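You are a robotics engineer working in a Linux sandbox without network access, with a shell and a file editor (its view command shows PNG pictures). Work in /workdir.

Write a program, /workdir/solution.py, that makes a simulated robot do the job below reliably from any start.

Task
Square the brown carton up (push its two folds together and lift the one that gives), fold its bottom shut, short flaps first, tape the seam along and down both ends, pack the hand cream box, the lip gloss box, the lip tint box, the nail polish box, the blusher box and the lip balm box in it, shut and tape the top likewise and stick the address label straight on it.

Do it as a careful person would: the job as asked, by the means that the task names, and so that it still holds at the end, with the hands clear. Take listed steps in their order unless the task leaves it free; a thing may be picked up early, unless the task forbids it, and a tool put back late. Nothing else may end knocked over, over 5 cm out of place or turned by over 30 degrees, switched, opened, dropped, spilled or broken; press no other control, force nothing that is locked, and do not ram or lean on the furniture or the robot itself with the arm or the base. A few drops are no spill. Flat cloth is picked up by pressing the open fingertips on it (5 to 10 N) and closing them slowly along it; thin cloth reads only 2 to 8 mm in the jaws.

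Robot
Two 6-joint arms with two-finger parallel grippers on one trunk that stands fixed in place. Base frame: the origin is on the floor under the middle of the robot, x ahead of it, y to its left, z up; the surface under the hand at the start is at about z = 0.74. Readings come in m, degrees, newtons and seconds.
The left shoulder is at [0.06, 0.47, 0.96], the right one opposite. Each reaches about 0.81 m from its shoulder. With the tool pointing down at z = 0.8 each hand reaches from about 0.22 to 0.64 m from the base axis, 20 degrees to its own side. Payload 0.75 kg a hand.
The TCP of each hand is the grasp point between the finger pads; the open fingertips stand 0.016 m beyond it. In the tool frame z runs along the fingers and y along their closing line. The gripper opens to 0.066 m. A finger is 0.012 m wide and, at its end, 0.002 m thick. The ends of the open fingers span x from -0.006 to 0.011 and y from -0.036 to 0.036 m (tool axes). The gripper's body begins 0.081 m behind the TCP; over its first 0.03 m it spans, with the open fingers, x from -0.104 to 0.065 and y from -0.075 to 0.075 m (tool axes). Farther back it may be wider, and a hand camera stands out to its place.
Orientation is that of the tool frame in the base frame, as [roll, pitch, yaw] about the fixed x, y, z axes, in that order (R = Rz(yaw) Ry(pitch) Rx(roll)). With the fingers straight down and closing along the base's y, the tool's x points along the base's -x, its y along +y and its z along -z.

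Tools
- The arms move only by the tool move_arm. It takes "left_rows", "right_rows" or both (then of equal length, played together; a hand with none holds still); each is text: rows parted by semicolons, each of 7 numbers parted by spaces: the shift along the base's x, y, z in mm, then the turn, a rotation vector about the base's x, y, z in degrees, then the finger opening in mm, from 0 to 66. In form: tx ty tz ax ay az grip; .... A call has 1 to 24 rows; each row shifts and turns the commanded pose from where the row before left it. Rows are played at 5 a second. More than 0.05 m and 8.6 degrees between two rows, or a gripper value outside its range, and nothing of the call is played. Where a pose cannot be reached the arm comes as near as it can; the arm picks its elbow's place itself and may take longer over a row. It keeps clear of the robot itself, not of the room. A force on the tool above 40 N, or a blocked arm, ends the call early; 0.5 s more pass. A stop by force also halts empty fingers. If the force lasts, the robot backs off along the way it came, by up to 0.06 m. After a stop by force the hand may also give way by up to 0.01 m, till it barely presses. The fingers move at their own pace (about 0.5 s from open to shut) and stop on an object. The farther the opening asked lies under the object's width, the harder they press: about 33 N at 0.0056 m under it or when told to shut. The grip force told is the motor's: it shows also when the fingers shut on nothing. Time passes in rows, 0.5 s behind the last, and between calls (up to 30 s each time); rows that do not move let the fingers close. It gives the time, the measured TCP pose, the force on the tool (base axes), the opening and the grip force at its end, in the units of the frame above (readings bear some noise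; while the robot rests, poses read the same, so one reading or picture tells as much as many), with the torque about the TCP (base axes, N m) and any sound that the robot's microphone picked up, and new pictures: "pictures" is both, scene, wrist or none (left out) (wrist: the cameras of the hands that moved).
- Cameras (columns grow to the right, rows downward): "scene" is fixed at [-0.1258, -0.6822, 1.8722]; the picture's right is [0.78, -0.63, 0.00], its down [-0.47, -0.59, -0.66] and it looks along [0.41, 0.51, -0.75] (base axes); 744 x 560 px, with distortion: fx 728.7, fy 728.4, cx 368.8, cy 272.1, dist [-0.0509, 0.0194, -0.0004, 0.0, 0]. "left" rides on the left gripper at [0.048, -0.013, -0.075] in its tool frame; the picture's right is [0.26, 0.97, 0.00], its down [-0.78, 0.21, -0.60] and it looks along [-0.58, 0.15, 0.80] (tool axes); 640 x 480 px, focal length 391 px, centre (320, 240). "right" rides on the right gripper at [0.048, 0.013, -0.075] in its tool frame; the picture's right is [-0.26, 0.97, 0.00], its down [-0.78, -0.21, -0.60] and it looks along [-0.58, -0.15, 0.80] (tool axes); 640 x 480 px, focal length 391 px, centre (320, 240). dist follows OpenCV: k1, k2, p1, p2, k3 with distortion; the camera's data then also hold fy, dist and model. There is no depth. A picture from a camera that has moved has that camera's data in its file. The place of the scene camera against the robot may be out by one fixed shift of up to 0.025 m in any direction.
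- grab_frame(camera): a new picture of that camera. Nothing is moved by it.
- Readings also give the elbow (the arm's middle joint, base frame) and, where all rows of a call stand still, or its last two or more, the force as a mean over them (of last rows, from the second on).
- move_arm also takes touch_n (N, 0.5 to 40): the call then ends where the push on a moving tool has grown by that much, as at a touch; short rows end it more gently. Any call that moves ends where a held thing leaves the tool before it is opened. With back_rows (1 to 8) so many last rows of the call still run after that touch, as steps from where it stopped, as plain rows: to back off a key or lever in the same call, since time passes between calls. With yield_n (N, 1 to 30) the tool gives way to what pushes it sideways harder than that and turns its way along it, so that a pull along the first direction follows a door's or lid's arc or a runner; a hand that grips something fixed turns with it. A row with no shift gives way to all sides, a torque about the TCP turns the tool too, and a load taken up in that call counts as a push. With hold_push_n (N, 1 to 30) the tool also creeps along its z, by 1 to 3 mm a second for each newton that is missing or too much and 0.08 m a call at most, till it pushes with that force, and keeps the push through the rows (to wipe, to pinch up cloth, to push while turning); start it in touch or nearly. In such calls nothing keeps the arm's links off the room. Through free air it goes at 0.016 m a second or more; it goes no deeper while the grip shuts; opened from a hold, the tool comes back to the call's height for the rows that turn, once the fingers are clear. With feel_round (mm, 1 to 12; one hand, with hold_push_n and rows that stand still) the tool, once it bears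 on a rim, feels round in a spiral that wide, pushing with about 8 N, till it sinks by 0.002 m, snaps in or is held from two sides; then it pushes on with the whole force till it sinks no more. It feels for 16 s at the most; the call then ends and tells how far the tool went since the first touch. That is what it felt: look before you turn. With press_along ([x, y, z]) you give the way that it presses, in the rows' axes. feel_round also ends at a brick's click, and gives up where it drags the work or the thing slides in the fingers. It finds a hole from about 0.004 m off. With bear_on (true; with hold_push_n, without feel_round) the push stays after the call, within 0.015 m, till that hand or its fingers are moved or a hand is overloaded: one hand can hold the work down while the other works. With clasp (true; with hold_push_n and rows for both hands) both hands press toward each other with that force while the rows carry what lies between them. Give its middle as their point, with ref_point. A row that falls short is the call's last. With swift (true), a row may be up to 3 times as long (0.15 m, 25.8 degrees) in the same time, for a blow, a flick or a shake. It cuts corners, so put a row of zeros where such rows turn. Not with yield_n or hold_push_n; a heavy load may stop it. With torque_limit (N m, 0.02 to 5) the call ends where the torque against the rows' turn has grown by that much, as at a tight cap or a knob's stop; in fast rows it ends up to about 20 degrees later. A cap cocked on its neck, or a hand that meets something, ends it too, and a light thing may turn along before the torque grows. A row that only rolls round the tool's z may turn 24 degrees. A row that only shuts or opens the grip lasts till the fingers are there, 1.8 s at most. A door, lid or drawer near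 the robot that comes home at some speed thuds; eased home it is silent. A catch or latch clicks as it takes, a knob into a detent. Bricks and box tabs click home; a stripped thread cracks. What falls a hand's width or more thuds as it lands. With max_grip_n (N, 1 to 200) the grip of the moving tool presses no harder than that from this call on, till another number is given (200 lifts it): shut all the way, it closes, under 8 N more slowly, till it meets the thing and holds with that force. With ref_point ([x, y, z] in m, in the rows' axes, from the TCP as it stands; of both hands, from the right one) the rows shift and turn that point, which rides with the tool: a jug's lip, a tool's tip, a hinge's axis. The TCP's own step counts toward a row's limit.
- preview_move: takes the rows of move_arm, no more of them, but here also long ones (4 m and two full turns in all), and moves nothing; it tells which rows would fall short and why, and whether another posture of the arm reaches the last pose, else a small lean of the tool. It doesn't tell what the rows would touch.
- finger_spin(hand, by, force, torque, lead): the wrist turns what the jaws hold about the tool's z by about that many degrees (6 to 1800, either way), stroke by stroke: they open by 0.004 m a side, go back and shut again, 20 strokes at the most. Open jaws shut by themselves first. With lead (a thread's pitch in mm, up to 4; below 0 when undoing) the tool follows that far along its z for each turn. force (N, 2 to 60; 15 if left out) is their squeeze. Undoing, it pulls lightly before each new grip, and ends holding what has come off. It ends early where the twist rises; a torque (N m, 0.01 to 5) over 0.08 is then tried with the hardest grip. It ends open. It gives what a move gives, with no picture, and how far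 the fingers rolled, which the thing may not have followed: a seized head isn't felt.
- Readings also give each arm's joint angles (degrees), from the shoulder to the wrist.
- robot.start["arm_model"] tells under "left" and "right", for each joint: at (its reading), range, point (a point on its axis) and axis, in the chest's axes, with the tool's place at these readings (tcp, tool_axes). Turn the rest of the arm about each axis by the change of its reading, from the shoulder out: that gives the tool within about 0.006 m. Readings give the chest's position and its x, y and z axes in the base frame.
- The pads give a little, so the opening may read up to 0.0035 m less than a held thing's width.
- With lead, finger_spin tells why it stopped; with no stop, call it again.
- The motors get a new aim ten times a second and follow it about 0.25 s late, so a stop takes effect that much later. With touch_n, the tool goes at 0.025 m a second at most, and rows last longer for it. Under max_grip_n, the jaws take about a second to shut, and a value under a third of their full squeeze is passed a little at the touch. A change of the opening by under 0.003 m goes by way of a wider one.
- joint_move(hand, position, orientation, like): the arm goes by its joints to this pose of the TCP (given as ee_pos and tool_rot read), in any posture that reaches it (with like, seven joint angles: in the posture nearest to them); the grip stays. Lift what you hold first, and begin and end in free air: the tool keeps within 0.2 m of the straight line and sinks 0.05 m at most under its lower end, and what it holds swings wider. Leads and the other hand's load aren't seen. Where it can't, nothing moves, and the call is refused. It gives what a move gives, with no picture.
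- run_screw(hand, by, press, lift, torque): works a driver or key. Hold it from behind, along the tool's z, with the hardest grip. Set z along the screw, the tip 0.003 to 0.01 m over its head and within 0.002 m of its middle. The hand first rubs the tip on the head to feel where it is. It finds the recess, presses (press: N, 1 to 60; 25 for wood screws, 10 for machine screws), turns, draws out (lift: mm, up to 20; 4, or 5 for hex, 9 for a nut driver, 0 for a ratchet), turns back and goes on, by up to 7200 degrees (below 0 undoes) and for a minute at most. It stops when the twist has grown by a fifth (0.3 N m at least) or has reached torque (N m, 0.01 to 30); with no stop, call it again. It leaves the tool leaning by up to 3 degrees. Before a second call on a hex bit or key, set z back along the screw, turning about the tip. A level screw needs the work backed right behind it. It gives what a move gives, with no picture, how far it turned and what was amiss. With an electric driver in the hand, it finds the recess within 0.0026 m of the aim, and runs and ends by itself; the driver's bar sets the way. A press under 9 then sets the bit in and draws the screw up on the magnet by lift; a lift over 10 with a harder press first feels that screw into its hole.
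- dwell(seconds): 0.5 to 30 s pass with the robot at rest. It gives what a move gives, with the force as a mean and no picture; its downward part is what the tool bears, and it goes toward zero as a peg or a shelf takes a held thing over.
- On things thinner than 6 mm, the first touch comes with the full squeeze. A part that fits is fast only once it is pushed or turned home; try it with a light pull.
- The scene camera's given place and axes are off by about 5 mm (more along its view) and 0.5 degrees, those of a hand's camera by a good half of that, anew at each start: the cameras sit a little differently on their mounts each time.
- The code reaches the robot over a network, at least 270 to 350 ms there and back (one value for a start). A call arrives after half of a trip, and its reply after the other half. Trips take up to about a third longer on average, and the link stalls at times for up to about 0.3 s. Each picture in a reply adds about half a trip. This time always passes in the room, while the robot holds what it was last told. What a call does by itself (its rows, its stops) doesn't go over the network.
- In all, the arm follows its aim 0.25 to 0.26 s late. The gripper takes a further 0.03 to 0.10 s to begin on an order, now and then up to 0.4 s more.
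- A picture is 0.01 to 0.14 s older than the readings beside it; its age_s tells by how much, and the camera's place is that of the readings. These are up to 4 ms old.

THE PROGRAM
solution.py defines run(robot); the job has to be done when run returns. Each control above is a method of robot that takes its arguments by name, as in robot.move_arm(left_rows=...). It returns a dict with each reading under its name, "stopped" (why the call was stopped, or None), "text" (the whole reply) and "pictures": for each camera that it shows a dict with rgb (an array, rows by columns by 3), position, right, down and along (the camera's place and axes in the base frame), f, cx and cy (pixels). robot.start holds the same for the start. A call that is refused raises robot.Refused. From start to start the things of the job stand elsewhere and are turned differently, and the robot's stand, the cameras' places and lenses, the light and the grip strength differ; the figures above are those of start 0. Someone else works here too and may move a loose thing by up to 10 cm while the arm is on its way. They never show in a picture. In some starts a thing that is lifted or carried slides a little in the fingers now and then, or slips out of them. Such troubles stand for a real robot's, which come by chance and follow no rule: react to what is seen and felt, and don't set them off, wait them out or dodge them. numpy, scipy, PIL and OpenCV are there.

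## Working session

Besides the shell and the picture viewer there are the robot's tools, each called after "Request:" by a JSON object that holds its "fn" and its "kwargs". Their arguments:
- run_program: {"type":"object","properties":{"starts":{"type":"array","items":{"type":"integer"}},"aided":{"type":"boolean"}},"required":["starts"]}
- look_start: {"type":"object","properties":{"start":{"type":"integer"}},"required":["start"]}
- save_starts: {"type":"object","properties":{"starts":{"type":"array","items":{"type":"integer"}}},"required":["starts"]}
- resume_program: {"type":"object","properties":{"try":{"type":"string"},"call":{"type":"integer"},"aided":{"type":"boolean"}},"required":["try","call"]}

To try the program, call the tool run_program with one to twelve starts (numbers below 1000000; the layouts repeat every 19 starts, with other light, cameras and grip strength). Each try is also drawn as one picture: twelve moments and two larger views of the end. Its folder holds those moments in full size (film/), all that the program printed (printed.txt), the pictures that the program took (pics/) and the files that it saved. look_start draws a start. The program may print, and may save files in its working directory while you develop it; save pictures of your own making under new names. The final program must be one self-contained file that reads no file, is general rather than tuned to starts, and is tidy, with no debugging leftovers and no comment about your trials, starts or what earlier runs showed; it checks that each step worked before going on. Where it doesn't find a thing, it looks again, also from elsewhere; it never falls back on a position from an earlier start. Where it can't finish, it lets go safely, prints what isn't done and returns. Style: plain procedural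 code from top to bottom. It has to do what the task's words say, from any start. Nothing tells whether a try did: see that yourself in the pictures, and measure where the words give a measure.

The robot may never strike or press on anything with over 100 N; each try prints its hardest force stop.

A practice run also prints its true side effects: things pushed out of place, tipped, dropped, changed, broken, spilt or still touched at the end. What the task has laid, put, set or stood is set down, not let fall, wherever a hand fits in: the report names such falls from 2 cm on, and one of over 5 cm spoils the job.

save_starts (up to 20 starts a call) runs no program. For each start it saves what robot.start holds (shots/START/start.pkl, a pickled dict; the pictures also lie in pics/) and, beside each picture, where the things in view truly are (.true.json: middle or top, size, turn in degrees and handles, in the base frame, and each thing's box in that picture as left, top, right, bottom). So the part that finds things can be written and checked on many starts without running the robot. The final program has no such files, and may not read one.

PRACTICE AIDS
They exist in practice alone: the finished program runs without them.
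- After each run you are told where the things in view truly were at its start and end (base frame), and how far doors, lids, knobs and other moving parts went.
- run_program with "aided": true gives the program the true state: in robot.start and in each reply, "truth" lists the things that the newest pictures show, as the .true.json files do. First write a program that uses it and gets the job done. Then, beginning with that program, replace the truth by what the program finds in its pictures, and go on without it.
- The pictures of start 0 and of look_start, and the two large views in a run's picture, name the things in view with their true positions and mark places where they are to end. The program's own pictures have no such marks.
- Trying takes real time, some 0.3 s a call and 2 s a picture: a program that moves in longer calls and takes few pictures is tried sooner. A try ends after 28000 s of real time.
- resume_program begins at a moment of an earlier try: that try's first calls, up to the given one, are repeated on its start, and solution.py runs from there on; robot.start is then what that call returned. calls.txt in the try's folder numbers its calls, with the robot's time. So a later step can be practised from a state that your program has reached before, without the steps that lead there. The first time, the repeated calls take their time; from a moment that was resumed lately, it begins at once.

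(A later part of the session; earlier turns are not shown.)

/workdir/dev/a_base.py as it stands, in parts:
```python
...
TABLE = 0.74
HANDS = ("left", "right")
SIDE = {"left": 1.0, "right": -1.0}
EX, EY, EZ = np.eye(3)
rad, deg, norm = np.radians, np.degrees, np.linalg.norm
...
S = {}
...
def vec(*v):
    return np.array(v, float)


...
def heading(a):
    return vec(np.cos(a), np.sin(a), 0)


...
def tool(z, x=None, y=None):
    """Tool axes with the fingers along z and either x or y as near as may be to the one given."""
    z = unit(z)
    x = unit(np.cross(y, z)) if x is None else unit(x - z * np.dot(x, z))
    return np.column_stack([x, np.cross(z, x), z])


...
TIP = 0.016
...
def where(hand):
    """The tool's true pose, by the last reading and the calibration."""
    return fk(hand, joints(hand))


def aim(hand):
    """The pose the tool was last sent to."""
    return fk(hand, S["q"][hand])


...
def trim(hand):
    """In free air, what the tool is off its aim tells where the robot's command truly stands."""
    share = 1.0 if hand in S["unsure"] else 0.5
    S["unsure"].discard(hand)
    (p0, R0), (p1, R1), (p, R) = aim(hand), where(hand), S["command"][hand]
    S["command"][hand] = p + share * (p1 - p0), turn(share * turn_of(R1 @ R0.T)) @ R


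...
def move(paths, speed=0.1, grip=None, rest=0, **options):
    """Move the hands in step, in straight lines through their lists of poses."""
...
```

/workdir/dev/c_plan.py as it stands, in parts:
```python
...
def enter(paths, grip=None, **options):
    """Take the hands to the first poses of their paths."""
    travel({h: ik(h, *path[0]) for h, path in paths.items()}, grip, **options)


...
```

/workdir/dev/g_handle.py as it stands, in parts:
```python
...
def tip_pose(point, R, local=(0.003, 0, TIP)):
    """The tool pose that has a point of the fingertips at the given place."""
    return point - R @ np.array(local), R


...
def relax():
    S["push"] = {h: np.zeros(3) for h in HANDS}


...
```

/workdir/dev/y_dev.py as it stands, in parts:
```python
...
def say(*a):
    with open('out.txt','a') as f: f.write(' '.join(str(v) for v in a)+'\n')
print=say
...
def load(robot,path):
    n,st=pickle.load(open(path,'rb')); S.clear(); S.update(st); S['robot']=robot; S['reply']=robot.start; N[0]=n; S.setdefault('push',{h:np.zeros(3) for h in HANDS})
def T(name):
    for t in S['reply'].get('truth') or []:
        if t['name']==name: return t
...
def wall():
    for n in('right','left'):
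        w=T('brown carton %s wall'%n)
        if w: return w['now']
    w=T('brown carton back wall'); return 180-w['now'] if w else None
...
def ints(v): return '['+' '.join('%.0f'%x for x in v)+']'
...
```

```bash
cd /workdir/dev; cat c_plan.py g_handle.py
```

```text
# ---------------------------------------------------------------- keeping clear

# Balls (x, y, z, radius) that cover a finger, and the rest of the hand, in tool axes.
FINGER_BALLS = np.array([[3, 2, 11, 6], [2, 5, -4, 10], [0, 9, -24, 16], [0, 11, -50, 24]]) / 1000
HAND_BALLS = np.array([[0, y, -94, 22] for y in (-58, -29, 0, 29, 58)]
                      + [[50, 0, -90, 18], [28, 0, -95, 20], [-97, 0, -115, 30], [-60, 0, -112, 24],
                         [-8, 0, -125, 34], [-8, 0, -162, 34], [0, 0, -200, 36]]) / 1000
DOWN = tool(-EZ, x=-EX)
LIFTS = ((0.05, 0), (0, 0.05), (0.1, 0), (0.07, 0.07), (0.15, 0))


def block(centre, yaw, half):
    """An upright box, in the form that boards() gives."""
    return np.array([centre], float), rot_z(yaw).T[None], np.array([half], float)


def joined(boxes):
    return tuple(np.concatenate(part) for part in zip(*boxes))


FURNITURE = joined([block((0.5, 0, TABLE - 0.5), 0, (1, 2, 0.5)), block((-0.3, 0, 0.33), 0, (0.5, 2, 0.5)),
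                    block((0, 0, 1.9), 0, (2, 2, 0.5)),
                    (np.array([[0.80, 0, 0.85]]), rot_y(rad(20)).T[None], np.array([[0.12, 0.45, 0.25]]))])


def balls_of(hand, q, opening=None, fingers=True):
    """Balls that cover the arm, the hand and what it holds."""
    p, R, points, _ = chain(hand, q)
    gap = vec(0, (S["grip"][hand] if opening is None else opening) / 2, 0, 0)
    local = [HAND_BALLS]
    if fingers:
        local += [FINGER_BALLS + gap, (FINGER_BALLS + gap) * (1, -1, 1, 1), S["held"][hand]]
    local = np.vstack(local)
    forearm = np.linspace(points[3], points[2], 7)[1:]
    return np.vstack([np.column_stack([p + local[:, :3] @ R.T, local[:, 3]]),
                      np.column_stack([forearm, np.full(6, 0.036)])])


def surroundings(leave_out=()):
    """Boxes for the furniture and for all things whose place is known."""
    things = dict(S["things"], **({"carton": box_boards(S["box"])} if "box" in S else {}))
    return joined([FURNITURE] + [boxes for name, boxes in things.items() if name not in leave_out])


def gap_to_boxes(balls, boxes):
    centres, axes, halves = boxes
    beyond = np.abs((balls[None, :, :3] - centres[:, None]) @ axes.transpose(0, 2, 1)) - halves[:, None]
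    return (norm(np.maximum(beyond, 0), axis=2) + np.minimum(beyond.max(2), 0) - balls[:, 3]).min()


def gap_between(a, b):
    return (norm(a[:, None, :3] - b[None, :, :3], axis=2) - a[:, 3:] - b[:, 3]).min()


def other_hand(hand):
    return HANDS[hand == "left"]


def finer(poses, step=0.03):
    """The poses, with more between them."""
    result = poses[:1]
    for a, b in zip(poses, poses[1:]):
        count = rows_needed(a, b, step * 5)
        result += [between(a, b, (k + 1) / count) for k in range(count)]
    return result


def merit(paths, opening=None, leave_out=()):
    """How much room the joints and the hands' bodies have along paths; below 0 they won't do."""
    boxes, worst, swept = surroundings(leave_out), np.inf, {}
    for h, path in paths.items():
        track = track_through(h, finer(path))
        if track is None:
            return -1.0
        worst = min(worst, 0.1 * min(room_in_joints(q) for q in track),
                    *(gap_to_boxes(balls_of(h, q, fingers=False), boxes) for q in track))
        swept[h] = [balls_of(h, ik(h, *pose), opening) for pose in path]
    if len(paths) == 2:
        worst = min(worst, *(gap_between(a, b) for a, b in zip(swept["left"], swept["right"])))
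    return worst


def best_of(candidates, enough=0.02, **options):
    """Of several sets of paths, the first with enough room, or else the one with the most."""
    best = (0.0, None)
    for paths in candidates:
        best = max(best, (merit(paths, **options), paths), key=lambda item: item[0])
        if best[0] >= enough:
            break
    if best[1] is None:
        raise Unfinished("the hands have no room for their next move")
    return best[1]


def way_to(hand, goal, beside, opening, margin=0.02):
    """Postures to go through to reach a goal, clear of the things and of the other arm's balls."""
    boxes, start = surroundings(), S["q"][hand]

    def gap(q):
        balls = balls_of(hand, q, opening)
        return min(gap_to_boxes(balls, boxes), gap_between(balls, beside))

    def length(a, b):
        return np.abs((b - a) * (0.6, 0.5, 0.4, 0.2, 0.22, 0.13)).sum()

    def free(a, b):
        for t in np.linspace(0, 1, int(length(a, b) / 0.025) + 3)[1:-1]:
            q = a + (b - a) * t
            if gap(q) < min(margin, *(g - 0.004 + 0.05 * length(q, end) for end, g in ends)):
                return False
        return True

    def raised(q):
        p, R = fk(hand, q)
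        return [r for r in (ik(hand, p + up * EZ - back * R[:, 2], R) for up, back in LIFTS) if r is not None]

    def shortened(way):
        k = next(k for k in range(len(way) - 1, 0, -1) if k == 1 or free(way[0], way[k]))
        return way[k:] if k == len(way) - 1 else way[k:k + 1] + shortened(way[k:])

    ends = [(start, gap(start)), (goal, gap(goal))]
    if free(start, goal):
        return [goal]
    random = np.random.default_rng(0)
    trees, hints = ([[start]], [[goal]]), (raised(start), raised(goal))
    for attempt in range(600):
        own = attempt % 2
        if hints[own]:
            q = hints[own].pop(0)
        else:
            q = start + (goal - start) * random.uniform() + rad([0, -25, -5, 0, 0, 0]) * random.uniform(0, 2)
            q = np.clip(q + random.normal(size=6) * (0.2 + attempt / 500), *LIMITS.T)
        if gap(q) > margin:
            branch, rest = (min(trees[k], key=lambda way: length(way[-1], q)) for k in (own, 1 - own))
            if free(branch[-1], q):
                trees[own].append(branch + [q])
                if free(q, rest[-1]):
                    return shortened((branch + [q] + rest[::-1])[::1 - 2 * own])
    return None


def travel(goals, grip=None, **options):
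    """Take one hand or both to postures through free air."""
    grip = {h: (grip or {}).get(h, S["grip"][h]) for h in goals}
    wide = {h: max(S["grip"][h], grip.get(h, 0)) for h in HANDS}
    for order in (list(goals), list(goals)[::-1]):
        at, ways = dict(S["q"]), {}
        for h in order:
            o = other_hand(h)
            ways[h], at[h] = way_to(h, goals[h], balls_of(o, at[o], wide[o]), wide[h]), goals[h]
        if all(way is not None for way in ways.values()):
            break
    else:
        raise Unfinished("there is no free way for the hands")
    together = [ways]
    if len(ways) == 2:
        tracks = [joint_track(h, ways[h]) for h in HANDS]
        if any(gap_between(*(balls_of(h, t[min(k, len(t) - 1)], wide[h]) for h, t in zip(HANDS, tracks))) < 0.015
               for k in range(max(map(len, tracks)))):
            together = [{h: ways[h]} for h in order]
    for part in together:
        if not swing(part, grip, rest=1, **options):
            raise Unfinished("a hand was stopped on its way")
        for h in part:
            trim(h)


def enter(paths, grip=None, **options):
    """Take the hands to the first poses of their paths."""
    travel({h: ik(h, *path[0]) for h, path in paths.items()}, grip, **options)


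def parked(hand):
    return ik(hand, vec(0.30, 0.50 * SIDE[hand], 1.06), DOWN)


def park(*hands):
    travel({h: parked(h) for h in hands})


def look(hand, eye, target):
    """A picture of the target by a hand's camera, from as near to eye as the arm has room."""
    boxes, o = surroundings(), other_hand(hand)
    beside = balls_of(o, S["q"][o])
    for back in (0, 0.03, 0.06, 0.1, 0.15):
        place = eye + back * unit(SHOULDER[hand] + 0.15 * EZ - eye)
        options = []
        for roll in rad(np.arange(0, 360, 20)):
            axes = tool(target - place, y=heading(bearing(place - SHOULDER[hand])) + 0.5 * EZ) @ rot_z(roll)
            R = axes @ turn(-0.15 * EX) @ CAMERA_AXES[hand].T
            q = ik(hand, place - R @ CAMERA_AT[hand], R)
            if q is not None:
                balls = balls_of(hand, q, 0.066)
                if min(gap_to_boxes(balls, boxes), gap_between(balls, beside)) > 0.025:
                    options.append((np.abs(q - S["q"][hand]).sum() + abs(q[3]), q))
        if options:
            travel({hand: min(options, key=lambda item: item[0])[1]}, {hand: 0.066}, pictures="wrist")
            return snap(hand)
    return None


# ---------------------------------------------------------------- moving the carton with both hands

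SPRING, CREASE = rad(50), (0.32, 0.16)
OUTER = vec(LONG / 2 + BOARD, DEEP / 2, SHORT / 2 + BOARD)


def box_boards(box):
    """The twelve boards of a carton given by its middle, axes, shear and flap angles."""
    up = vec(np.cos(box["shear"]), 0, np.sin(box["shear"]))
    return boards(box["at"] - box["R"] @ up * SHORT / 2, box["R"], box["shear"], box["flaps"])


def box_corners(box):
    centres, axes, halves = box_boards(box)
    signs = np.array([[a, b, c] for a in (-1, 1) for b in (-1, 1) for c in (-1, 1)])
    return (centres[:, None] + np.einsum("si,bi,bij->bsj", signs, halves, axes)).reshape(-1, 3)


def tip_pose(point, R, local=(0.003, 0, TIP)):
    """The tool pose that has a point of the fingertips at the given place."""
    return point - R @ np.array(local), R


def wall_touch(point, normal, lean, angle):
    """Fingertips on a wall, with the hand leaning from the wall's normal toward a direction along it."""
    z = -(normal * np.cos(angle) + lean * np.sin(angle))
    return tip_pose(point, tool(z, x=-lean), (-0.002, 0, TIP))


def carried(pose, before, after):
    """A pose that moves along with the carton."""
    R = after["R"] @ before["R"].T
    return after["at"] + R @ (pose[0] - before["at"]), R @ pose[1]


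def shifted(pose, by):
    return pose[0] + by, pose[1]


def long_axis(box):
    """The direction of the seam, pointing to the left."""
    return box["R"][:, 0] * np.sign(box["R"][1, 0])


def clasp_path(stations, hand, rise, lean, angle, swivel):
    """A hand's way to an end wall of the carton, along with it through the stations, and off it again.

    Without a swivel the hand turns with the carton; with one it keeps that heading."""
    box = stations[0]
    normal = long_axis(box) * SIDE[hand]
    point, across = box["at"] + normal * OUTER[0] + rise, np.cross(EZ, long_axis(box))
    touch = wall_touch(point, rot_z(swivel or 0) @ normal, across * np.cos(lean) + EZ * np.sin(lean), angle)
    way = [carried(touch, box, s) for s in stations]
    if swivel is not None:
        way = [shifted(touch, carried((point, touch[1]), box, s)[0] - point) for s in stations]
    last = stations[-1]["R"] @ box["R"].T @ normal
    return [shifted(touch, 0.025 * normal + 0.02 * EZ)] + way + [shifted(way[-1], 0.02 * last + 0.02 * EZ)]


def clasp(stations, rise, attitudes, opening, force=4.0):
    """Clasp the carton's end walls between the fingertips of both hands and take it through some poses."""
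    stations, paths = [S["box"]] + stations, {}
    for h in HANDS:
        paths.update(best_of(({h: clasp_path(stations, h, rise, *a)} for a in attitudes), leave_out=("carton",)))
    enter(paths, {h: opening for h in HANDS})
    move({h: paths[h][1:2] for h in HANDS}, 0.05)
    for k, station in enumerate(stations):
        axis = station["R"] @ stations[0]["R"].T @ long_axis(stations[0])
        S["push"] = {h: -force * SIDE[h] * axis for h in HANDS}
        move({h: [paths[h][k + 1]] for h in HANDS}, 0.1, rest=0 if k else 2)
        st()
    relax()
    move({h: paths[h][-1:] for h in HANDS}, 0.05)
    S["box"] = resting(stations[-1])


def shove(place, seam, lift=0.0):
    """Bring the standing carton to a place, with its seam along a heading."""
    box = S["box"]
    angle = wrap(seam - bearing(long_axis(box)))
    count = 1 + int(abs(angle) / rad(22))
    stations = [dict(box, R=rot_z(angle * k / count) @ box["R"],
                     at=box["at"] + (place - box["at"]) * (1, 1, 0) * k / count + lift * EZ) for k in range(1, count + 1)]
    attitudes = [(np.pi / 2, rad(a), angle / 2 + rad(off)) for off in (0, -10, -20, -30, 10) for a in (55, 62)]
    clasp(stations + [resting(stations[-1])], 0.022 * EZ, attitudes, 0.0)


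def tumble(place):
    """Turn the carton over by a quarter, its upper side away from the robot."""
    box = S["box"]
    axis = long_axis(box)
    stations = []
    for share, gap in ((0, 0.008), (0.33, 0.012), (0.67, 0.012), (1, 0.012), (1, -0.002)):
        R = rot_z(share * wrap(np.pi / 2 - bearing(axis))) @ turn(axis * share * np.pi / 2) @ box["R"]
        stations.append(resting(dict(box, R=R, at=box["at"] + share * (place - box["at"])), gap))
    attitudes = [(rad(lean), rad(a), None) for a in (45, 55, 35, 25) for lean in (90, 70, 80, 60, 110, 50)]
    clasp(stations, 0.035 * np.cross(EZ, axis), attitudes, 0.05)


def hinge(box, flap):
    """A flap's hinge: its middle, and the directions along it, along the open flap and into the carton."""
    centres, axes, _ = box_boards(dict(box, flaps=np.zeros(8)))
    along, out, inward = axes[4 + flap]
    return centres[4 + flap] - out * FLAP / 2, along, out, inward


def resting(box, gap=0.0):
    """The carton raised or lowered until its lowest corner is a gap above the table."""
    return dict(box, at=box["at"] + EZ * (TABLE + gap - box_corners(box)[:, 2].min()))


def stand_up(place, yaw):
    """Pinch the uppermost flap that faces the robot and stand the lying carton on its other end."""
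    box = S["box"]
    flap = max(range(8), key=lambda k: hinge(box, k)[0][2] - hinge(box, k)[2][0])
    middle, along, out, inward = hinge(box, flap)
    axis = unit(np.cross(out, EZ))
    stations = []
    for share, gap in ((0.4, 0.004), (0.7, 0.01), (1, 0.015), (1, -0.003)):
        R = rot_z(share * wrap(yaw - bearing(axis))) @ turn(axis * share * np.pi / 2) @ box["R"]
        stations.append(resting(dict(box, R=R, at=box["at"] + share * (place - box["at"])), gap))
    candidates = []
    for pitch in rad([24, 32, 40]):
        for skew in rad([20, -20, 27, -27, 35, -35, 5, -5, 48, -48]):
            for h in sorted(HANDS, key=lambda h: -SIDE[h] * (middle[1] - 0.02)):
                for flip in (1, -1):
                    R = tool(along * np.sin(skew) - out * np.cos(skew), y=flip * inward)
                    grasp, first = (tip_pose(middle + out * (FLAP - 0.024), turn(axis * a) @ R) for a in (0, pitch))
                    way = [shifted(first, -0.04 * first[1][:, 2]), first] + [carried(grasp, box, s) for s in stations]
                    candidates.append({h: way + [shifted(way[-1], -0.045 * way[-1][1][:, 2])]})
    paths = best_of(candidates, 0.012, leave_out=("carton",))
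    (h, path), = paths.items()
    travel({h: ik(h, *path[0]), other_hand(h): parked(other_hand(h))}, {h: 0.05})
    move({h: path[1:2]}, 0.06)
    set_grip(h, 0)
    st()
    for pose in path[2:-1]:
        move({h: [pose]}, 0.1); st()
    set_grip(h, 0.05)
    move({h: path[-1:]}, 0.06)
    S["box"] = resting(stations[-1])


def upper_flaps(box):
    """The short and the long flaps at the end of the carton that is up."""
    first = 0 if box["R"][2, 1] < 0 else 4
    return (first + 1, first + 3), (first, first + 2)


def on_flap(box, flap, angle, radius, face=1):
    """A point on the outer (1) or inner (-1) face of a flap that is folded in by an angle."""
    middle, _, out, inward = hinge(box, flap)
    c, s = np.cos(angle), np.sin(angle)
    return middle + radius * (out * c + inward * s) + face * BOARD / 2 * (out * s - inward * c)


def flap_push(box, flap, angle, radius, face):
    """The force that it takes to hold a flap at an angle."""
    _, _, out, inward = hinge(box, flap)
    moment = CREASE[flap % 2] * face * np.clip(2 * face * (angle - box["flaps"][flap]) / SPRING, 0, 1)
    return (inward * np.cos(angle) - out * np.sin(angle)) * moment / radius


def relax():
    S["push"] = {h: np.zeros(3) for h in HANDS}


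def flap_path(box, flap, hand, steps, face, slant):
    """The closed fingers' way to a flap, along with it through steps of (angle, radius, lean), and off it."""
    _, along, _, inward = hinge(box, flap)
    sideways = along * np.sign(along[1]) * SIDE[hand] * np.tan(slant)
    way = []
    for angle, radius, lean in steps:
        point = on_flap(box, flap, rad(angle), radius, face)
        if face > 0 > angle:
            point = on_flap(box, flap, rad(angle), FLAP) - (FLAP - radius) * EZ
        R = tool(inward * np.tan(rad(lean)) - EZ - sideways, x=-inward if (flap % 2 == 1) == (face > 0) else inward)
        toward = face * (inward * np.cos(rad(angle)) - EZ * np.sin(rad(angle)))
        way.append(tip_pose(point, R, (0.003 + 0.005 * np.clip(4 * toward @ R[:, 0], -1, 1), 0, TIP)))
    back = [shifted(pose, 0.004 * EZ) for pose in way[-2:-4:-1]]
    return [shifted(way[0], 0.06 * EZ)] + way + back + [shifted(back[-1], 0.07 * EZ - 0.02 * R[:, 2])]


def bend_pair(pair, steps, face, slants, seconds):
    """Bend two facing flaps at once, one with each hand, so that the light carton stays put."""
    box = S["box"]
    options = [dict(zip(HANDS, order)) for order in (pair, pair[::-1])]
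    options = [flaps for flaps in options if hinge(box, flaps["left"])[0][1] > hinge(box, flaps["right"])[0][1] - 0.1]
    paths = best_of(({h: flap_path(box, flaps[h], h, steps, face, rad(slant)) for h in HANDS}
                     for slant in slants for flaps in options), 0.01, opening=0.0, leave_out=("carton",))
    flaps = {h: min(pair, key=lambda k: norm(hinge(box, k)[0] - paths[h][1][0])) for h in HANDS}
    enter(paths, {h: 0.0 for h in HANDS})
    for k, (angle, radius, _) in enumerate(steps):
        S["push"] = {h: flap_push(box, flaps[h], rad(angle), radius, face) for h in HANDS}
        move({h: [paths[h][k + 1]] for h in HANDS}, 0.06); st()
        if max(norm(where(h)[0] - aim(h)[0]) for h in HANDS) > 0.025:
            break
    else:
        call("dwell", seconds=seconds); truth_box()
    relax()
    move({h: paths[h][len(steps) + 1:] for h in HANDS}, 0.08); truth_box()
    box["flaps"][list(pair)] = rad(steps[-1][0]) - face * SPRING


def lead_in(pair, lean):
    """Steps that gather two flaps from wherever they stand until they are upright."""
    first = deg(S["box"]["flaps"][list(pair)].min()) - 24
    return [(angle, 0.056, lean) for angle in np.linspace(min(first, -15), 0, 2 + int(abs(first) / 35))]


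def fold_short_flaps():
    """Push both short flaps in, and on past their place, so that they stay shut."""
    pair = upper_flaps(S["box"])[0]
    steps = [(20, 0.055, 35), (45, 0.052, 35), (70, 0.047, 35), (95, 0.04, 35), (130, 0.025, 30), (151, 0.021, 24)]
    bend_pair(pair, lead_in(pair, 35) + steps, 1, (0,), 12)


def fold_long_flaps():
    """Press both long flaps shut once; they spring half open again."""
    pair = upper_flaps(S["box"])[1]
    steps = [(20, 0.056, 30), (45, 0.052, 30), (70, 0.048, 30), (92, 0.044, 30)]
    bend_pair(pair, lead_in(pair, 30) + steps, 1, (0, 15, -15, 30), 12)


def spread_flaps():
    """Bend all four upper flaps outward, to make room for the hand."""
    steps = [(angle, 0.058, 0) for angle in (20, 0, -30, -60, -90, -118)]
    for pair, slants in zip(upper_flaps(S["box"]), ((0,), (16, 20, 24, 28, 35))):
        bend_pair(pair, steps, -1, slants, 8)
```

```bash
cd /workdir/dev; cat mk.sh o.sh mock.py | head -120; ls /workdir/runs | tail -15
```

```text
#!/bin/bash
cd /workdir/dev; cat [a-m]_*.py y_dev.py $1 > ../solution.py; python3 -c "import ast;ast.parse(open('/workdir/solution.py').read())"
#!/bin/bash
# o.sh run start [from-pattern] [lines]
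cut -c1-190 /workdir/runs/$1_start$2/out.txt | sed 's/\[-*[01] -*[01] -*[01] -*[01] -*[01] -*[01] -*[01] -*[01]\]//; s/^   #/#/' | grep -v "^  File\|^    [a-z~^]\|^  why\|^cand\|^$" | sed -n "/${3:-.}/,\$p" | head -${4:-400}
"""kinematic mock: python3 mock.py <start> [ckpt.pkl]  runs ../solution.py in /tmp/mock"""
import sys,os,pickle,json,numpy as np,runpy,shutil
from scipy.spatial.transform import Rotation as Rot
os.makedirs('/tmp/mock',exist_ok=True); os.chdir('/tmp/mock')
if os.path.exists('out.txt'): os.remove('out.txt')
G={}; exec(compile(open('/workdir/solution.py').read(),'/workdir/solution.py','exec'),G)
import glob
RES=G.get('RESUME') if len(sys.argv)<2 else None
if RES:
    d=glob.glob('/workdir/runs/%s*'%RES[0])[0]; sys.argv.append(str(int(d.split('start')[-1])%19))
st=pickle.load(open(f'/workdir/shots/{sys.argv[1]}/start.pkl','rb'))
class Refused(Exception): pass
class Mock:
    Refused=Refused
    def __init__(s):
        s.start=st; s.cmd={h:G['read_pose'](h,st) for h in G['HANDS']}; s.q={h:G['read_joints'](h,st) for h in G['HANDS']}; s.t=0; s.w={h:0.066 for h in s.q}
        s.truth=json.load(open(f'/workdir/shots/{sys.argv[1]}/pics/000_scene.true.json'))['things']; s.trace=[]
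    def rep(s,pics=()):
        r={'stopped':None,'text':'','time_s':round(s.t,1),'truth':s.truth,'pictures':{c:st['pictures'][c] for c in pics}}
        for h in s.q:
            q=s.q[h]+G['sag'](h,s.q[h])-G['FRICTION']*G['S']['drag'][h]; p,R=G['fk'](h,q)
            r[h+'_ee_pos']=list(p); r[h+'_tool_rot']=list(Rot.from_matrix(R).as_euler('xyz',degrees=True)); r[h+'_joint angles']=list(np.insert(np.degrees(q*G['JOINT_SIGN'][h]),2,0))
            r[h+'_width']=s.w[h]; r[h+'_ft_force']=[0,0,0]; r[h+'_torque']=[0,0,0]; r[h+'_grip_force']=0
        return r
    def move_arm(s,pictures=None,**a):
        hs=[h for h in s.q if h+'_rows' in a]; rows={h:[np.array(x.split(),float) for x in a[h+'_rows'].split(';')] for h in hs}
        assert len({len(v) for v in rows.values()})==1 and len(rows[hs[0]])<=24
        for k in range(len(rows[hs[0]])):
            for h in hs:
                v=rows[h][k]; assert 0<=v[6]<=66.001
                p,R=s.cmd[h]; s.cmd[h]=(p+v[:3]/1000,Rot.from_rotvec(v[3:6],degrees=True).as_matrix()@R); s.w[h]=v[6]/1000
                q=G['ik'](h,*s.cmd[h],slack=0.15)
                if q is None: G['say']('MOCK unreachable',h,s.cmd[h][0])
                else: s.q[h]=q
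            s.t+=0.2; s.trace.append((G['N'][0]+1,dict(s.q),dict(s.w)))
        s.t+=0.9
        return s.rep({None:(),'scene':('scene',),'wrist':hs,'both':hs+['scene']}[pictures])
    def joint_move(s,hand,position,orientation,like):
        s.cmd[hand]=(np.array(position),Rot.from_euler('xyz',orientation,degrees=True).as_matrix()); s.q[hand]=G['solve'](hand,*s.cmd[hand]); s.t+=2.5
        return s.rep()
    def grab_frame(s,camera): return {'text':'','stopped':None,'pictures':{camera:st['pictures'][camera]},'truth':s.truth}
    def dwell(s,seconds): s.t+=seconds; return s.rep()
m=Mock(); G['MOCK']=True
if RES:
    if isinstance(RES[1],str): ck=pickle.load(open(d+'/ck_%s.pkl'%RES[1],'rb'))[1]
    else:
        e=[e for e in pickle.load(open(d+'/log.pkl','rb')) if e['n']==RES[1]][0]; ck=pickle.loads(e['S']); m.truth=e['r'].get('truth') or m.truth
    m.w=dict(ck['grip']); m.cmd=dict(ck['command']); m.q={h:G['solve'](h,*m.cmd[h]) for h in m.q}; m.t=1
    G['S'].update(ck); m.start=m.rep()
else:
    t=[t for t in m.truth if t['name']=='brown carton']
    if t: pl=np.array([*t[0]['centre'][:2],np.radians(t[0]['yaw'])])
    else:
        t=[t for t in m.truth if t['name']=='brown carton inside'][0]; a=np.radians(t['yaw']); c=t.get('centre') or t['top']; pl=np.array([c[0]-0.042*np.sin(a),c[1]+0.042*np.cos(a),a])
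    G['calibrate']=lambda shots,place:({},pl,[])
    G['search_flat']=lambda *a:(pl,100)
G['run'](m); pickle.dump(m.trace,open('trace.pkl','wb'))
print(''.join(l for l in open('out.txt') if not l.startswith(('   T',' #'))))
045_start1
045_start10
045_start12
045_start13
045_start16
045_start4
045_start6
045_start8
045_start9
046_start10
046_start13
046_start16
046_start4
046_start8
047_start16
```

```bash
cd /workdir/dev; cat > x32.py <<'EOF'
RESUME=('046_start8','laid')
def tipat(h,along,up,tilt):
    X=heading(S['flat'][2]); origin=vec(*S['flat'][:2],TABLE)
    R=tool(X*SIDE[h]*np.sin(rad(tilt))-EZ*np.cos(rad(tilt)),x=X*SIDE[h])
    return tip_pose(origin+X*along+EZ*up,R,(0.008,0,TIP))
def toe(h):
    p,R=where(h); return p+R@vec(0.008,0,TIP)
def main():
    X=heading(S['flat'][2]); l0,r0=-0.1,0.24; home=S['flat'].copy(); say('home',home)
    enter({'left':[tipat('left',l0-0.007,0.05,20)],'right':[tipat('right',r0+0.007,0.05,4)]},{h:0.02 for h in HANDS})
    for lt,rt,hh,F in ((18,4,0.002,15),(18,4,0.002,19),(18,4,0.002,23),(18,4,0.002,27),(24,4,0.002,23),(14,4,0.002,23),(18,10,0.003,19),(18,13,0.003,19),(18,18,0.007,15),(18,18,0.007,19)):
        t=T('brown carton back wall')
        if t and 'MOCK' not in globals(): S['flat']=vec(*(vec(*t['centre'])+S['off']-0.14*heading(S['flat'][2]))[:2],S['flat'][2])
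        def P(lg,lu,rg,ru): return {'left':[tipat('left',l0-lg,lu,lt)],'right':[tipat('right',r0+rg,ru,rt)]}
        move(P(0.007,0.018,0.007,0.018),0.06,rest=1)
        for h in HANDS: trim(h)
        l,r=0.012*np.sin(rad(lt)),0.012*np.sin(rad(rt))
        move(P(0.005,l-0.003,0.005,r-0.003),0.02,rest=1)
        fl={'left':toe('left')[2]-TABLE-l,'right':toe('right')[2]-TABLE-r}
        up=hh+fl['right']
        move({'right':P(0,0,0.002,up)['right']},0.02,rest=1)
        o=[]; S['flat']=home.copy()
        for f,lift in ((3,0),(F/2,0),(F,0),(F,0.008),(F,0.016),(F,0.026),(F/2,0.012),(3,0)):
            S['push']={'left':f*X-3*EZ,'right':-f*X}
            ok=move(P(0,l+fl['left'],0,up+lift),0.02,rest=1)
            w=wall() or 0; t=T('brown carton back wall')
            o.append('%.1f/%.1f(%.1f %.1f)'%(w,(t['centre'][2]-0.7505)*1000 if t else 0,1000*(toe('left')[2]-TABLE-fl['left']),1000*(toe('right')[2]-TABLE-fl['right'])))
            if f==F and lift==0: o.append('F%s%s d%s'%(ints(S['reply']['left_ft_force']),ints(S['reply']['right_ft_force']),ints([1000*(where(h)[0]-S['command'][h][0])@X for h in HANDS])))
            if not ok: o.append('STOP'); break
            if (where('left')[0]-aim('left')[0]-where('right')[0]+aim('right')[0])@X>0.035: o.append('SLIP'); break
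        say(lt,rt,hh,F,'fl',ints([1e4*fl[h] for h in HANDS]),*o)
        relax(); move(P(0.003,0.02,0.012,0.035),0.05)
        w=wall() or 0
        if w>2.6:
            move({'right':[tipat('right',r0-0.05,0.04,rt)]},0.1); S['push']['right']=-6*EZ
            move({'right':[tipat('right',r0-0.05,0.014,rt)]},0.04,rest=1); relax()
            move({'right':[tipat('right',r0-0.05,0.04,rt),tipat('right',r0+0.012,0.035,rt)]},0.1); say('   rest',w,'->',wall())
EOF
./mk.sh x32.py && timeout 100 python3 mock.py | cut -c1-200 | tail -8
```

```text
24 4 0.002 23 fl [-31 -30] 2.0/0.5(3.4 2.7) 2.0/0.5(7.5 4.9) SLIP
14 4 0.002 23 fl [-30 -30] 2.0/0.5(1.5 2.7) 2.0/0.5(5.8 4.9) SLIP
18 10 0.003 19 fl [-30 -30] 2.0/0.5(2.3 3.7) 2.0/0.5(5.5 5.4) SLIP
18 13 0.003 19 fl [-31 -30] 2.0/0.5(2.3 3.7) 2.0/0.5(5.5 5.3) SLIP
18 18 0.007 15 fl [-31 -30] 2.0/0.5(2.3 7.7) 2.0/0.5(4.5 8.7) SLIP
18 18 0.007 19 fl [-31 -30] 2.0/0.5(2.3 7.7) 2.0/0.5(5.5 9.2) SLIP
CKPT end call 83 t 102.1
```

Request:
{"fn": "resume_program", "kwargs": {"try": "046_start8", "call": 22, "aided": true}}

```text
start 8: the program ran to its end; ended at 291 s after 111 calls; force stops 0; side effects: none; picture: runs/048_start8/film.png
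truly, at the start (base frame, m): brown carton middle [0.43, -0.02, 0.742], turned -89.0 degrees; hand cream box middle [0.508, 0.23, 0.762], turned -90.0 degrees; brown carton inside top [0.388, -0.02, 0.813], turned -89.0 degrees; lip gloss box middle [0.508, 0.305, 0.758], turned -90.0 degrees; lip tint box middle [0.368, 0.155, 0.759], turned -90.0 degrees; nail polish box middle [0.508, 0.155, 0.762], turned -90.0 degrees; blusher box middle [0.368, 0.23, 0.757], turned -90.0 degrees; lip balm box middle [0.368, 0.305, 0.758], turned -90.0 degrees; address label middle [0.397, -0.551, 0.82], turned -92.0 degrees; white goods tray middle [0.438, 0.23, 0.746], turned -90.0 degrees; brown carton front bottom flap middle [0.346, -0.021, 0.742], turned to 0.0 degrees (shut 90.0, open 0.0); brown carton left bottom flap middle [0.349, 0.009, 0.748], turned to 0.0 degrees (shut 90.0, open 0.0); brown carton back bottom flap middle [0.348, -0.161, 0.751], turned to 0.0 degrees (shut 90.0, open 0.0); brown carton right bottom flap middle [0.353, -0.191, 0.744], turned to -0.0 degrees (shut 90.0, open 0.0); brown carton left wall middle [0.429, 0.011, 0.748], turned to 2.0 degrees (shut 90.0, open 0.0); brown carton back wall middle [0.432, -0.159, 0.751], turned to 178.0 degrees (shut 90.0, open 0.0)
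truly, at the end (base frame, m): brown carton middle [0.436, 0.016, 0.742], turned -94.0 degrees; hand cream box middle [0.521, 0.268, 0.762], turned -85.0 degrees; brown carton inside top [0.394, 0.019, 0.813], turned -94.0 degrees; lip gloss box middle [0.514, 0.342, 0.758], turned -85.0 degrees; lip tint box middle [0.388, 0.181, 0.759], turned -85.0 degrees; nail polish box middle [0.527, 0.193, 0.762], turned -85.0 degrees; blusher box middle [0.382, 0.255, 0.757], turned -85.0 degrees; lip balm box middle [0.375, 0.33, 0.758], turned -85.0 degrees; address label middle [0.397, -0.551, 0.82], turned -92.0 degrees; brown carton left wall middle [0.438, 0.046, 0.748], turned to 2.0 degrees (shut 90.0, open 0.0); brown carton left bottom flap middle [0.358, 0.051, 0.748], turned to -0.1 degrees (shut 90.0, open 0.0); brown carton left top flap middle [0.518, 0.041, 0.748], turned to -0.1 degrees (shut 90.0, open 0.0); brown carton front bottom flap middle [0.352, 0.021, 0.742], turned to 0.4 degrees (shut 90.0, open 0.0); brown carton front top flap middle [0.52, 0.011, 0.742], turned to 0.4 degrees (shut 90.0, open 0.0); red tape gun middle [0.439, -0.416, 0.774], turned -4.0 degrees; brown carton right wall middle [0.425, -0.154, 0.744], turned to 2.0 degrees (shut 90.0, open 0.0)
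truly, parts that move: brown carton front bottom flap turns from 90 (shut) to 0 (open) degrees: 0 at the start, 0 to 0.4 on the way, 0.4 at the end; brown carton left bottom flap turns from 90 (shut) to 0 (open) degrees: 0 at the start, -0.1 to 0 on the way, -0.1 at the end; brown carton back bottom flap turns from 90 (shut) to 0 (open) degrees: 0 at the start, 0 to 0.1 on the way, 0.1 at the end; brown carton right bottom flap turns from 90 (shut) to 0 (open) degrees: -0 at the start, -0 to 0.1 on the way, -0 at the end; brown carton left wall turns from 90 (shut) to 0 (open) degrees: 2 at the start, 2 to 12.1 on the way, 2 at the end; brown carton back wall turns from 90 (shut) to 0 (open) degrees: 178 at the start, 167.9 to 178 on the way, 178 at the end; brown carton left top flap turns from 90 (shut) to 0 (open) degrees: 0 at the start, -0.1 to 0 on the way, -0.1 at the end; brown carton front top flap turns from 90 (shut) to 0 (open) degrees: 0 at the start, 0 to 0.4 on the way, 0.4 at the end
```

```bash
cd /workdir/dev; cat ../runs/048_start8/out.txt | cut -c1-260
```

```text
home [ 0.431 -0.021 -1.565]
18 4 0.002 15 fl [-7 -1] 2.0/0.5(3.6 3.6) 2.0/0.5(3.6 3.6) 2.0/0.5(3.5 3.6) F[2 16 8][-2 -19 -0] d[-44 44] 2.0/2.5(3.5 7.3) 2.0/8.5(3.5 15.9) 2.0/15.5(3.8 25.6) 2.0/8.5(3.9 15.0) 2.0/0.5(3.8 3.8)
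18 4 0.002 19 fl [-6 -1] 2.0/0.5(3.6 1.6) 2.0/0.5(3.6 1.7) 2.0/0.5(3.5 1.7) F[6 20 7][5 -19 -4] d[-54 55] 2.0/3.5(3.5 6.3) 2.0/10.5(3.5 16.6) 2.0/17.5(3.8 26.5) 2.0/9.5(3.7 15.4) 2.0/1.5(3.7 3.5)
18 4 0.002 23 fl [5 0] 2.0/0.5(3.3 3.8) 2.0/0.5(3.2 3.6) 2.0/-0.5(2.9 3.1) F[-9 32 4][-6 -28 5] d[-64 62] 2.0/0.5(2.7 9.0) 2.0/0.5(2.7 17.0) 2.0/0.5(2.7 26.6) 2.0/0.5(2.6 11.9) 2.0/0.0(2.1 0.3)
18 4 0.002 27 fl [-10 -4] 2.0/0.5(3.8 1.1) 2.0/0.5(4.1 1.4) 2.0/0.5(3.9 1.3) F[7 10 0][4 -15 -2] d[-75 72] 2.0/4.5(3.9 8.3) 2.0/10.5(4.1 16.7) 2.0/18.5(4.1 27.0) 2.0/9.5(4.3 14.4) 2.0/0.5(3.8 0.9)
24 4 0.002 23 fl [-10 -3] 2.0/0.5(5.2 2.4) 2.0/0.5(5.6 3.0) 2.4/0.5(5.2 2.8) F[2 18 2][5 -17 -1] d[-63 61] 4.0/4.5(5.1 7.2) 7.7/13.5(5.1 16.0) 12.1/24.5(5.0 26.5) 6.3/11.5(5.2 13.9) 2.0/0.5(5.5 1.0)
14 4 0.002 23 fl [-5 -4] 2.0/0.5(2.8 2.6) 2.0/0.5(2.5 3.3) 2.1/0.5(2.9 3.0) F[9 15 6][-5 -24 0] d[-66 61] 4.1/5.5(2.9 8.0) 7.5/13.5(2.9 16.2) 12.0/24.5(2.9 27.0) 7.3/13.5(2.9 15.8) 2.0/-0.5(2.8 1.5)
18 10 0.003 19 fl [6 -4] 2.0/0.5(2.9 3.6) 2.0/0.5(2.8 3.6) 2.0/0.5(2.9 3.4) F[-7 25 4][-4 -21 1] d[-54 51] 2.0/2.5(2.9 6.0) 2.0/8.5(3.0 14.6) 2.0/16.5(2.9 25.6) 2.0/9.5(2.7 15.4) 2.0/0.5(2.7 3.1)
18 13 0.003 19 fl [5 -4] 2.0/0.5(3.6 3.2) 2.0/0.5(3.5 3.2) 2.0/0.5(3.4 2.9) F[-0 22 3][-4 -22 3] d[-53 49] 2.0/2.5(3.1 5.8) 2.0/8.5(2.9 14.6) 2.0/16.5(2.6 25.7) 2.0/7.5(2.6 13.7) 2.0/0.5(2.6 2.9)
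18 18 0.007 15 fl [18 -5] 2.0/0.5(6.8 5.4) 2.0/0.5(7.3 6.4) 2.0/0.5(7.9 6.7) F[2 12 7][-4 -16 -1] d[-35 38] 2.0/-0.5(10.3 13.6) SLIP
18 18 0.007 19 fl [74 -6] 2.0/0.5(5.2 5.7) 2.0/0.5(6.7 6.2) SLIP
CKPT end call 133 t 290.6
```

```bash
cd /workdir/dev; python3 - <<'EOF'
import pickle,numpy as np
L=pickle.load(open('/workdir/runs/048_start8/log.pkl','rb'))
for n in (24,30,78,79):
    e=[e for e in L if e['n']==n][0]
    print(n)
    for t in e['r']['truth']:
        if 'wall' in t['name'] or t['name']=='brown carton': print('  ',{k:v for k,v in t.items() if k not in('box',)})
EOF
```

```text
24
   {'name': 'brown carton', 'centre': [0.431, -0.022, 0.742], 'size': [0.2, 0.096, 0.004], 'yaw': -90.0, 'tilt': 0, 'foot_top_z': [0.74, 0.743]}
   {'name': 'brown carton right wall', 'centre': [0.433, -0.192, 0.744], 'moves': 'turns', 'axis': [-1.0, -0.01, 0.0], 'pivot': [0.432, -0.122, 0.743], 'now': 2.0, 'shut_open': [90.0, 0.0]}
   {'name': 'brown carton left wall', 'centre': [0.431, 0.008, 0.748], 'moves': 'turns', 'axis': [-1.0, -0.01, 0.0], 'pivot': [0.432, -0.062, 0.749], 'now': 2.0, 'shut_open': [90.0, 0.0]}
   {'name': 'brown carton back wall', 'centre': [0.433, -0.162, 0.751], 'moves': 'turns', 'axis': [-1.0, -0.01, 0.0], 'pivot': [0.433, -0.262, 0.749], 'now': 178.0, 'shut_open': [90.0, 0.0]}
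30
   {'name': 'brown carton', 'centre': [0.432, -0.021, 0.743], 'size': [0.2, 0.096, 0.004], 'yaw': -90.0, 'tilt': 1, 'foot_top_z': [0.74, 0.746]}
   {'name': 'brown carton right wall', 'centre': [0.433, -0.191, 0.747], 'moves': 'turns', 'axis': [-1.0, -0.01, 0.0], 'pivot': [0.432, -0.121, 0.746], 'now': 2.0, 'shut_open': [90.0, 0.0]}
   {'name': 'brown carton left wall', 'centre': [0.432, 0.01, 0.749], 'moves': 'turns', 'axis': [-1.0, -0.01, 0.0], 'pivot': [0.432, -0.06, 0.751], 'now': 2.0, 'shut_open': [90.0, 0.0]}
   {'name': 'brown carton back wall', 'centre': [0.433, -0.16, 0.753], 'moves': 'turns', 'axis': [-1.0, -0.01, 0.0], 'pivot': [0.433, -0.26, 0.753], 'now': 178.0, 'shut_open': [90.0, 0.0]}
78
   {'name': 'brown carton', 'centre': [0.427, -0.018, 0.742], 'size': [0.2, 0.096, 0.004], 'yaw': -89.0, 'tilt': 0, 'foot_top_z': [0.74, 0.745]}
   {'name': 'brown carton right wall', 'centre': [0.431, -0.188, 0.746], 'moves': 'turns', 'axis': [-1.0, -0.02, 0.0], 'pivot': [0.43, -0.118, 0.744], 'now': 4.0, 'shut_open': [90.0, 0.0]}
   {'name': 'brown carton left wall', 'centre': [0.427, 0.012, 0.751], 'moves': 'turns', 'axis': [-1.0, -0.02, 0.0], 'pivot': [0.428, -0.058, 0.754], 'now': 4.0, 'shut_open': [90.0, 0.0]}
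   {'name': 'brown carton back wall', 'centre': [0.43, -0.158, 0.755], 'moves': 'turns', 'axis': [-1.0, -0.02, 0.0], 'pivot': [0.433, -0.258, 0.753], 'now': 176.0, 'shut_open': [90.0, 0.0]}
79
   {'name': 'brown carton', 'centre': [0.427, -0.019, 0.742], 'size': [0.2, 0.096, 0.004], 'yaw': -89.0, 'tilt': 0, 'foot_top_z': [0.74, 0.745]}
   {'name': 'brown carton right wall', 'centre': [0.431, -0.188, 0.751], 'moves': 'turns', 'axis': [-1.0, -0.02, 0.0], 'pivot': [0.429, -0.119, 0.744], 'now': 7.7, 'shut_open': [90.0, 0.0]}
   {'name': 'brown carton left wall', 'centre': [0.427, 0.012, 0.756], 'moves': 'turns', 'axis': [-1.0, -0.02, 0.0], 'pivot': [0.428, -0.057, 0.763], 'now': 7.7, 'shut_open': [90.0, 0.0]}
   {'name': 'brown carton back wall', 'centre': [0.43, -0.157, 0.764], 'moves': 'turns', 'axis': [-1.0, -0.02, 0.0], 'pivot': [0.432, -0.257, 0.762], 'now': 172.3, 'shut_open': [90.0, 0.0]}
```

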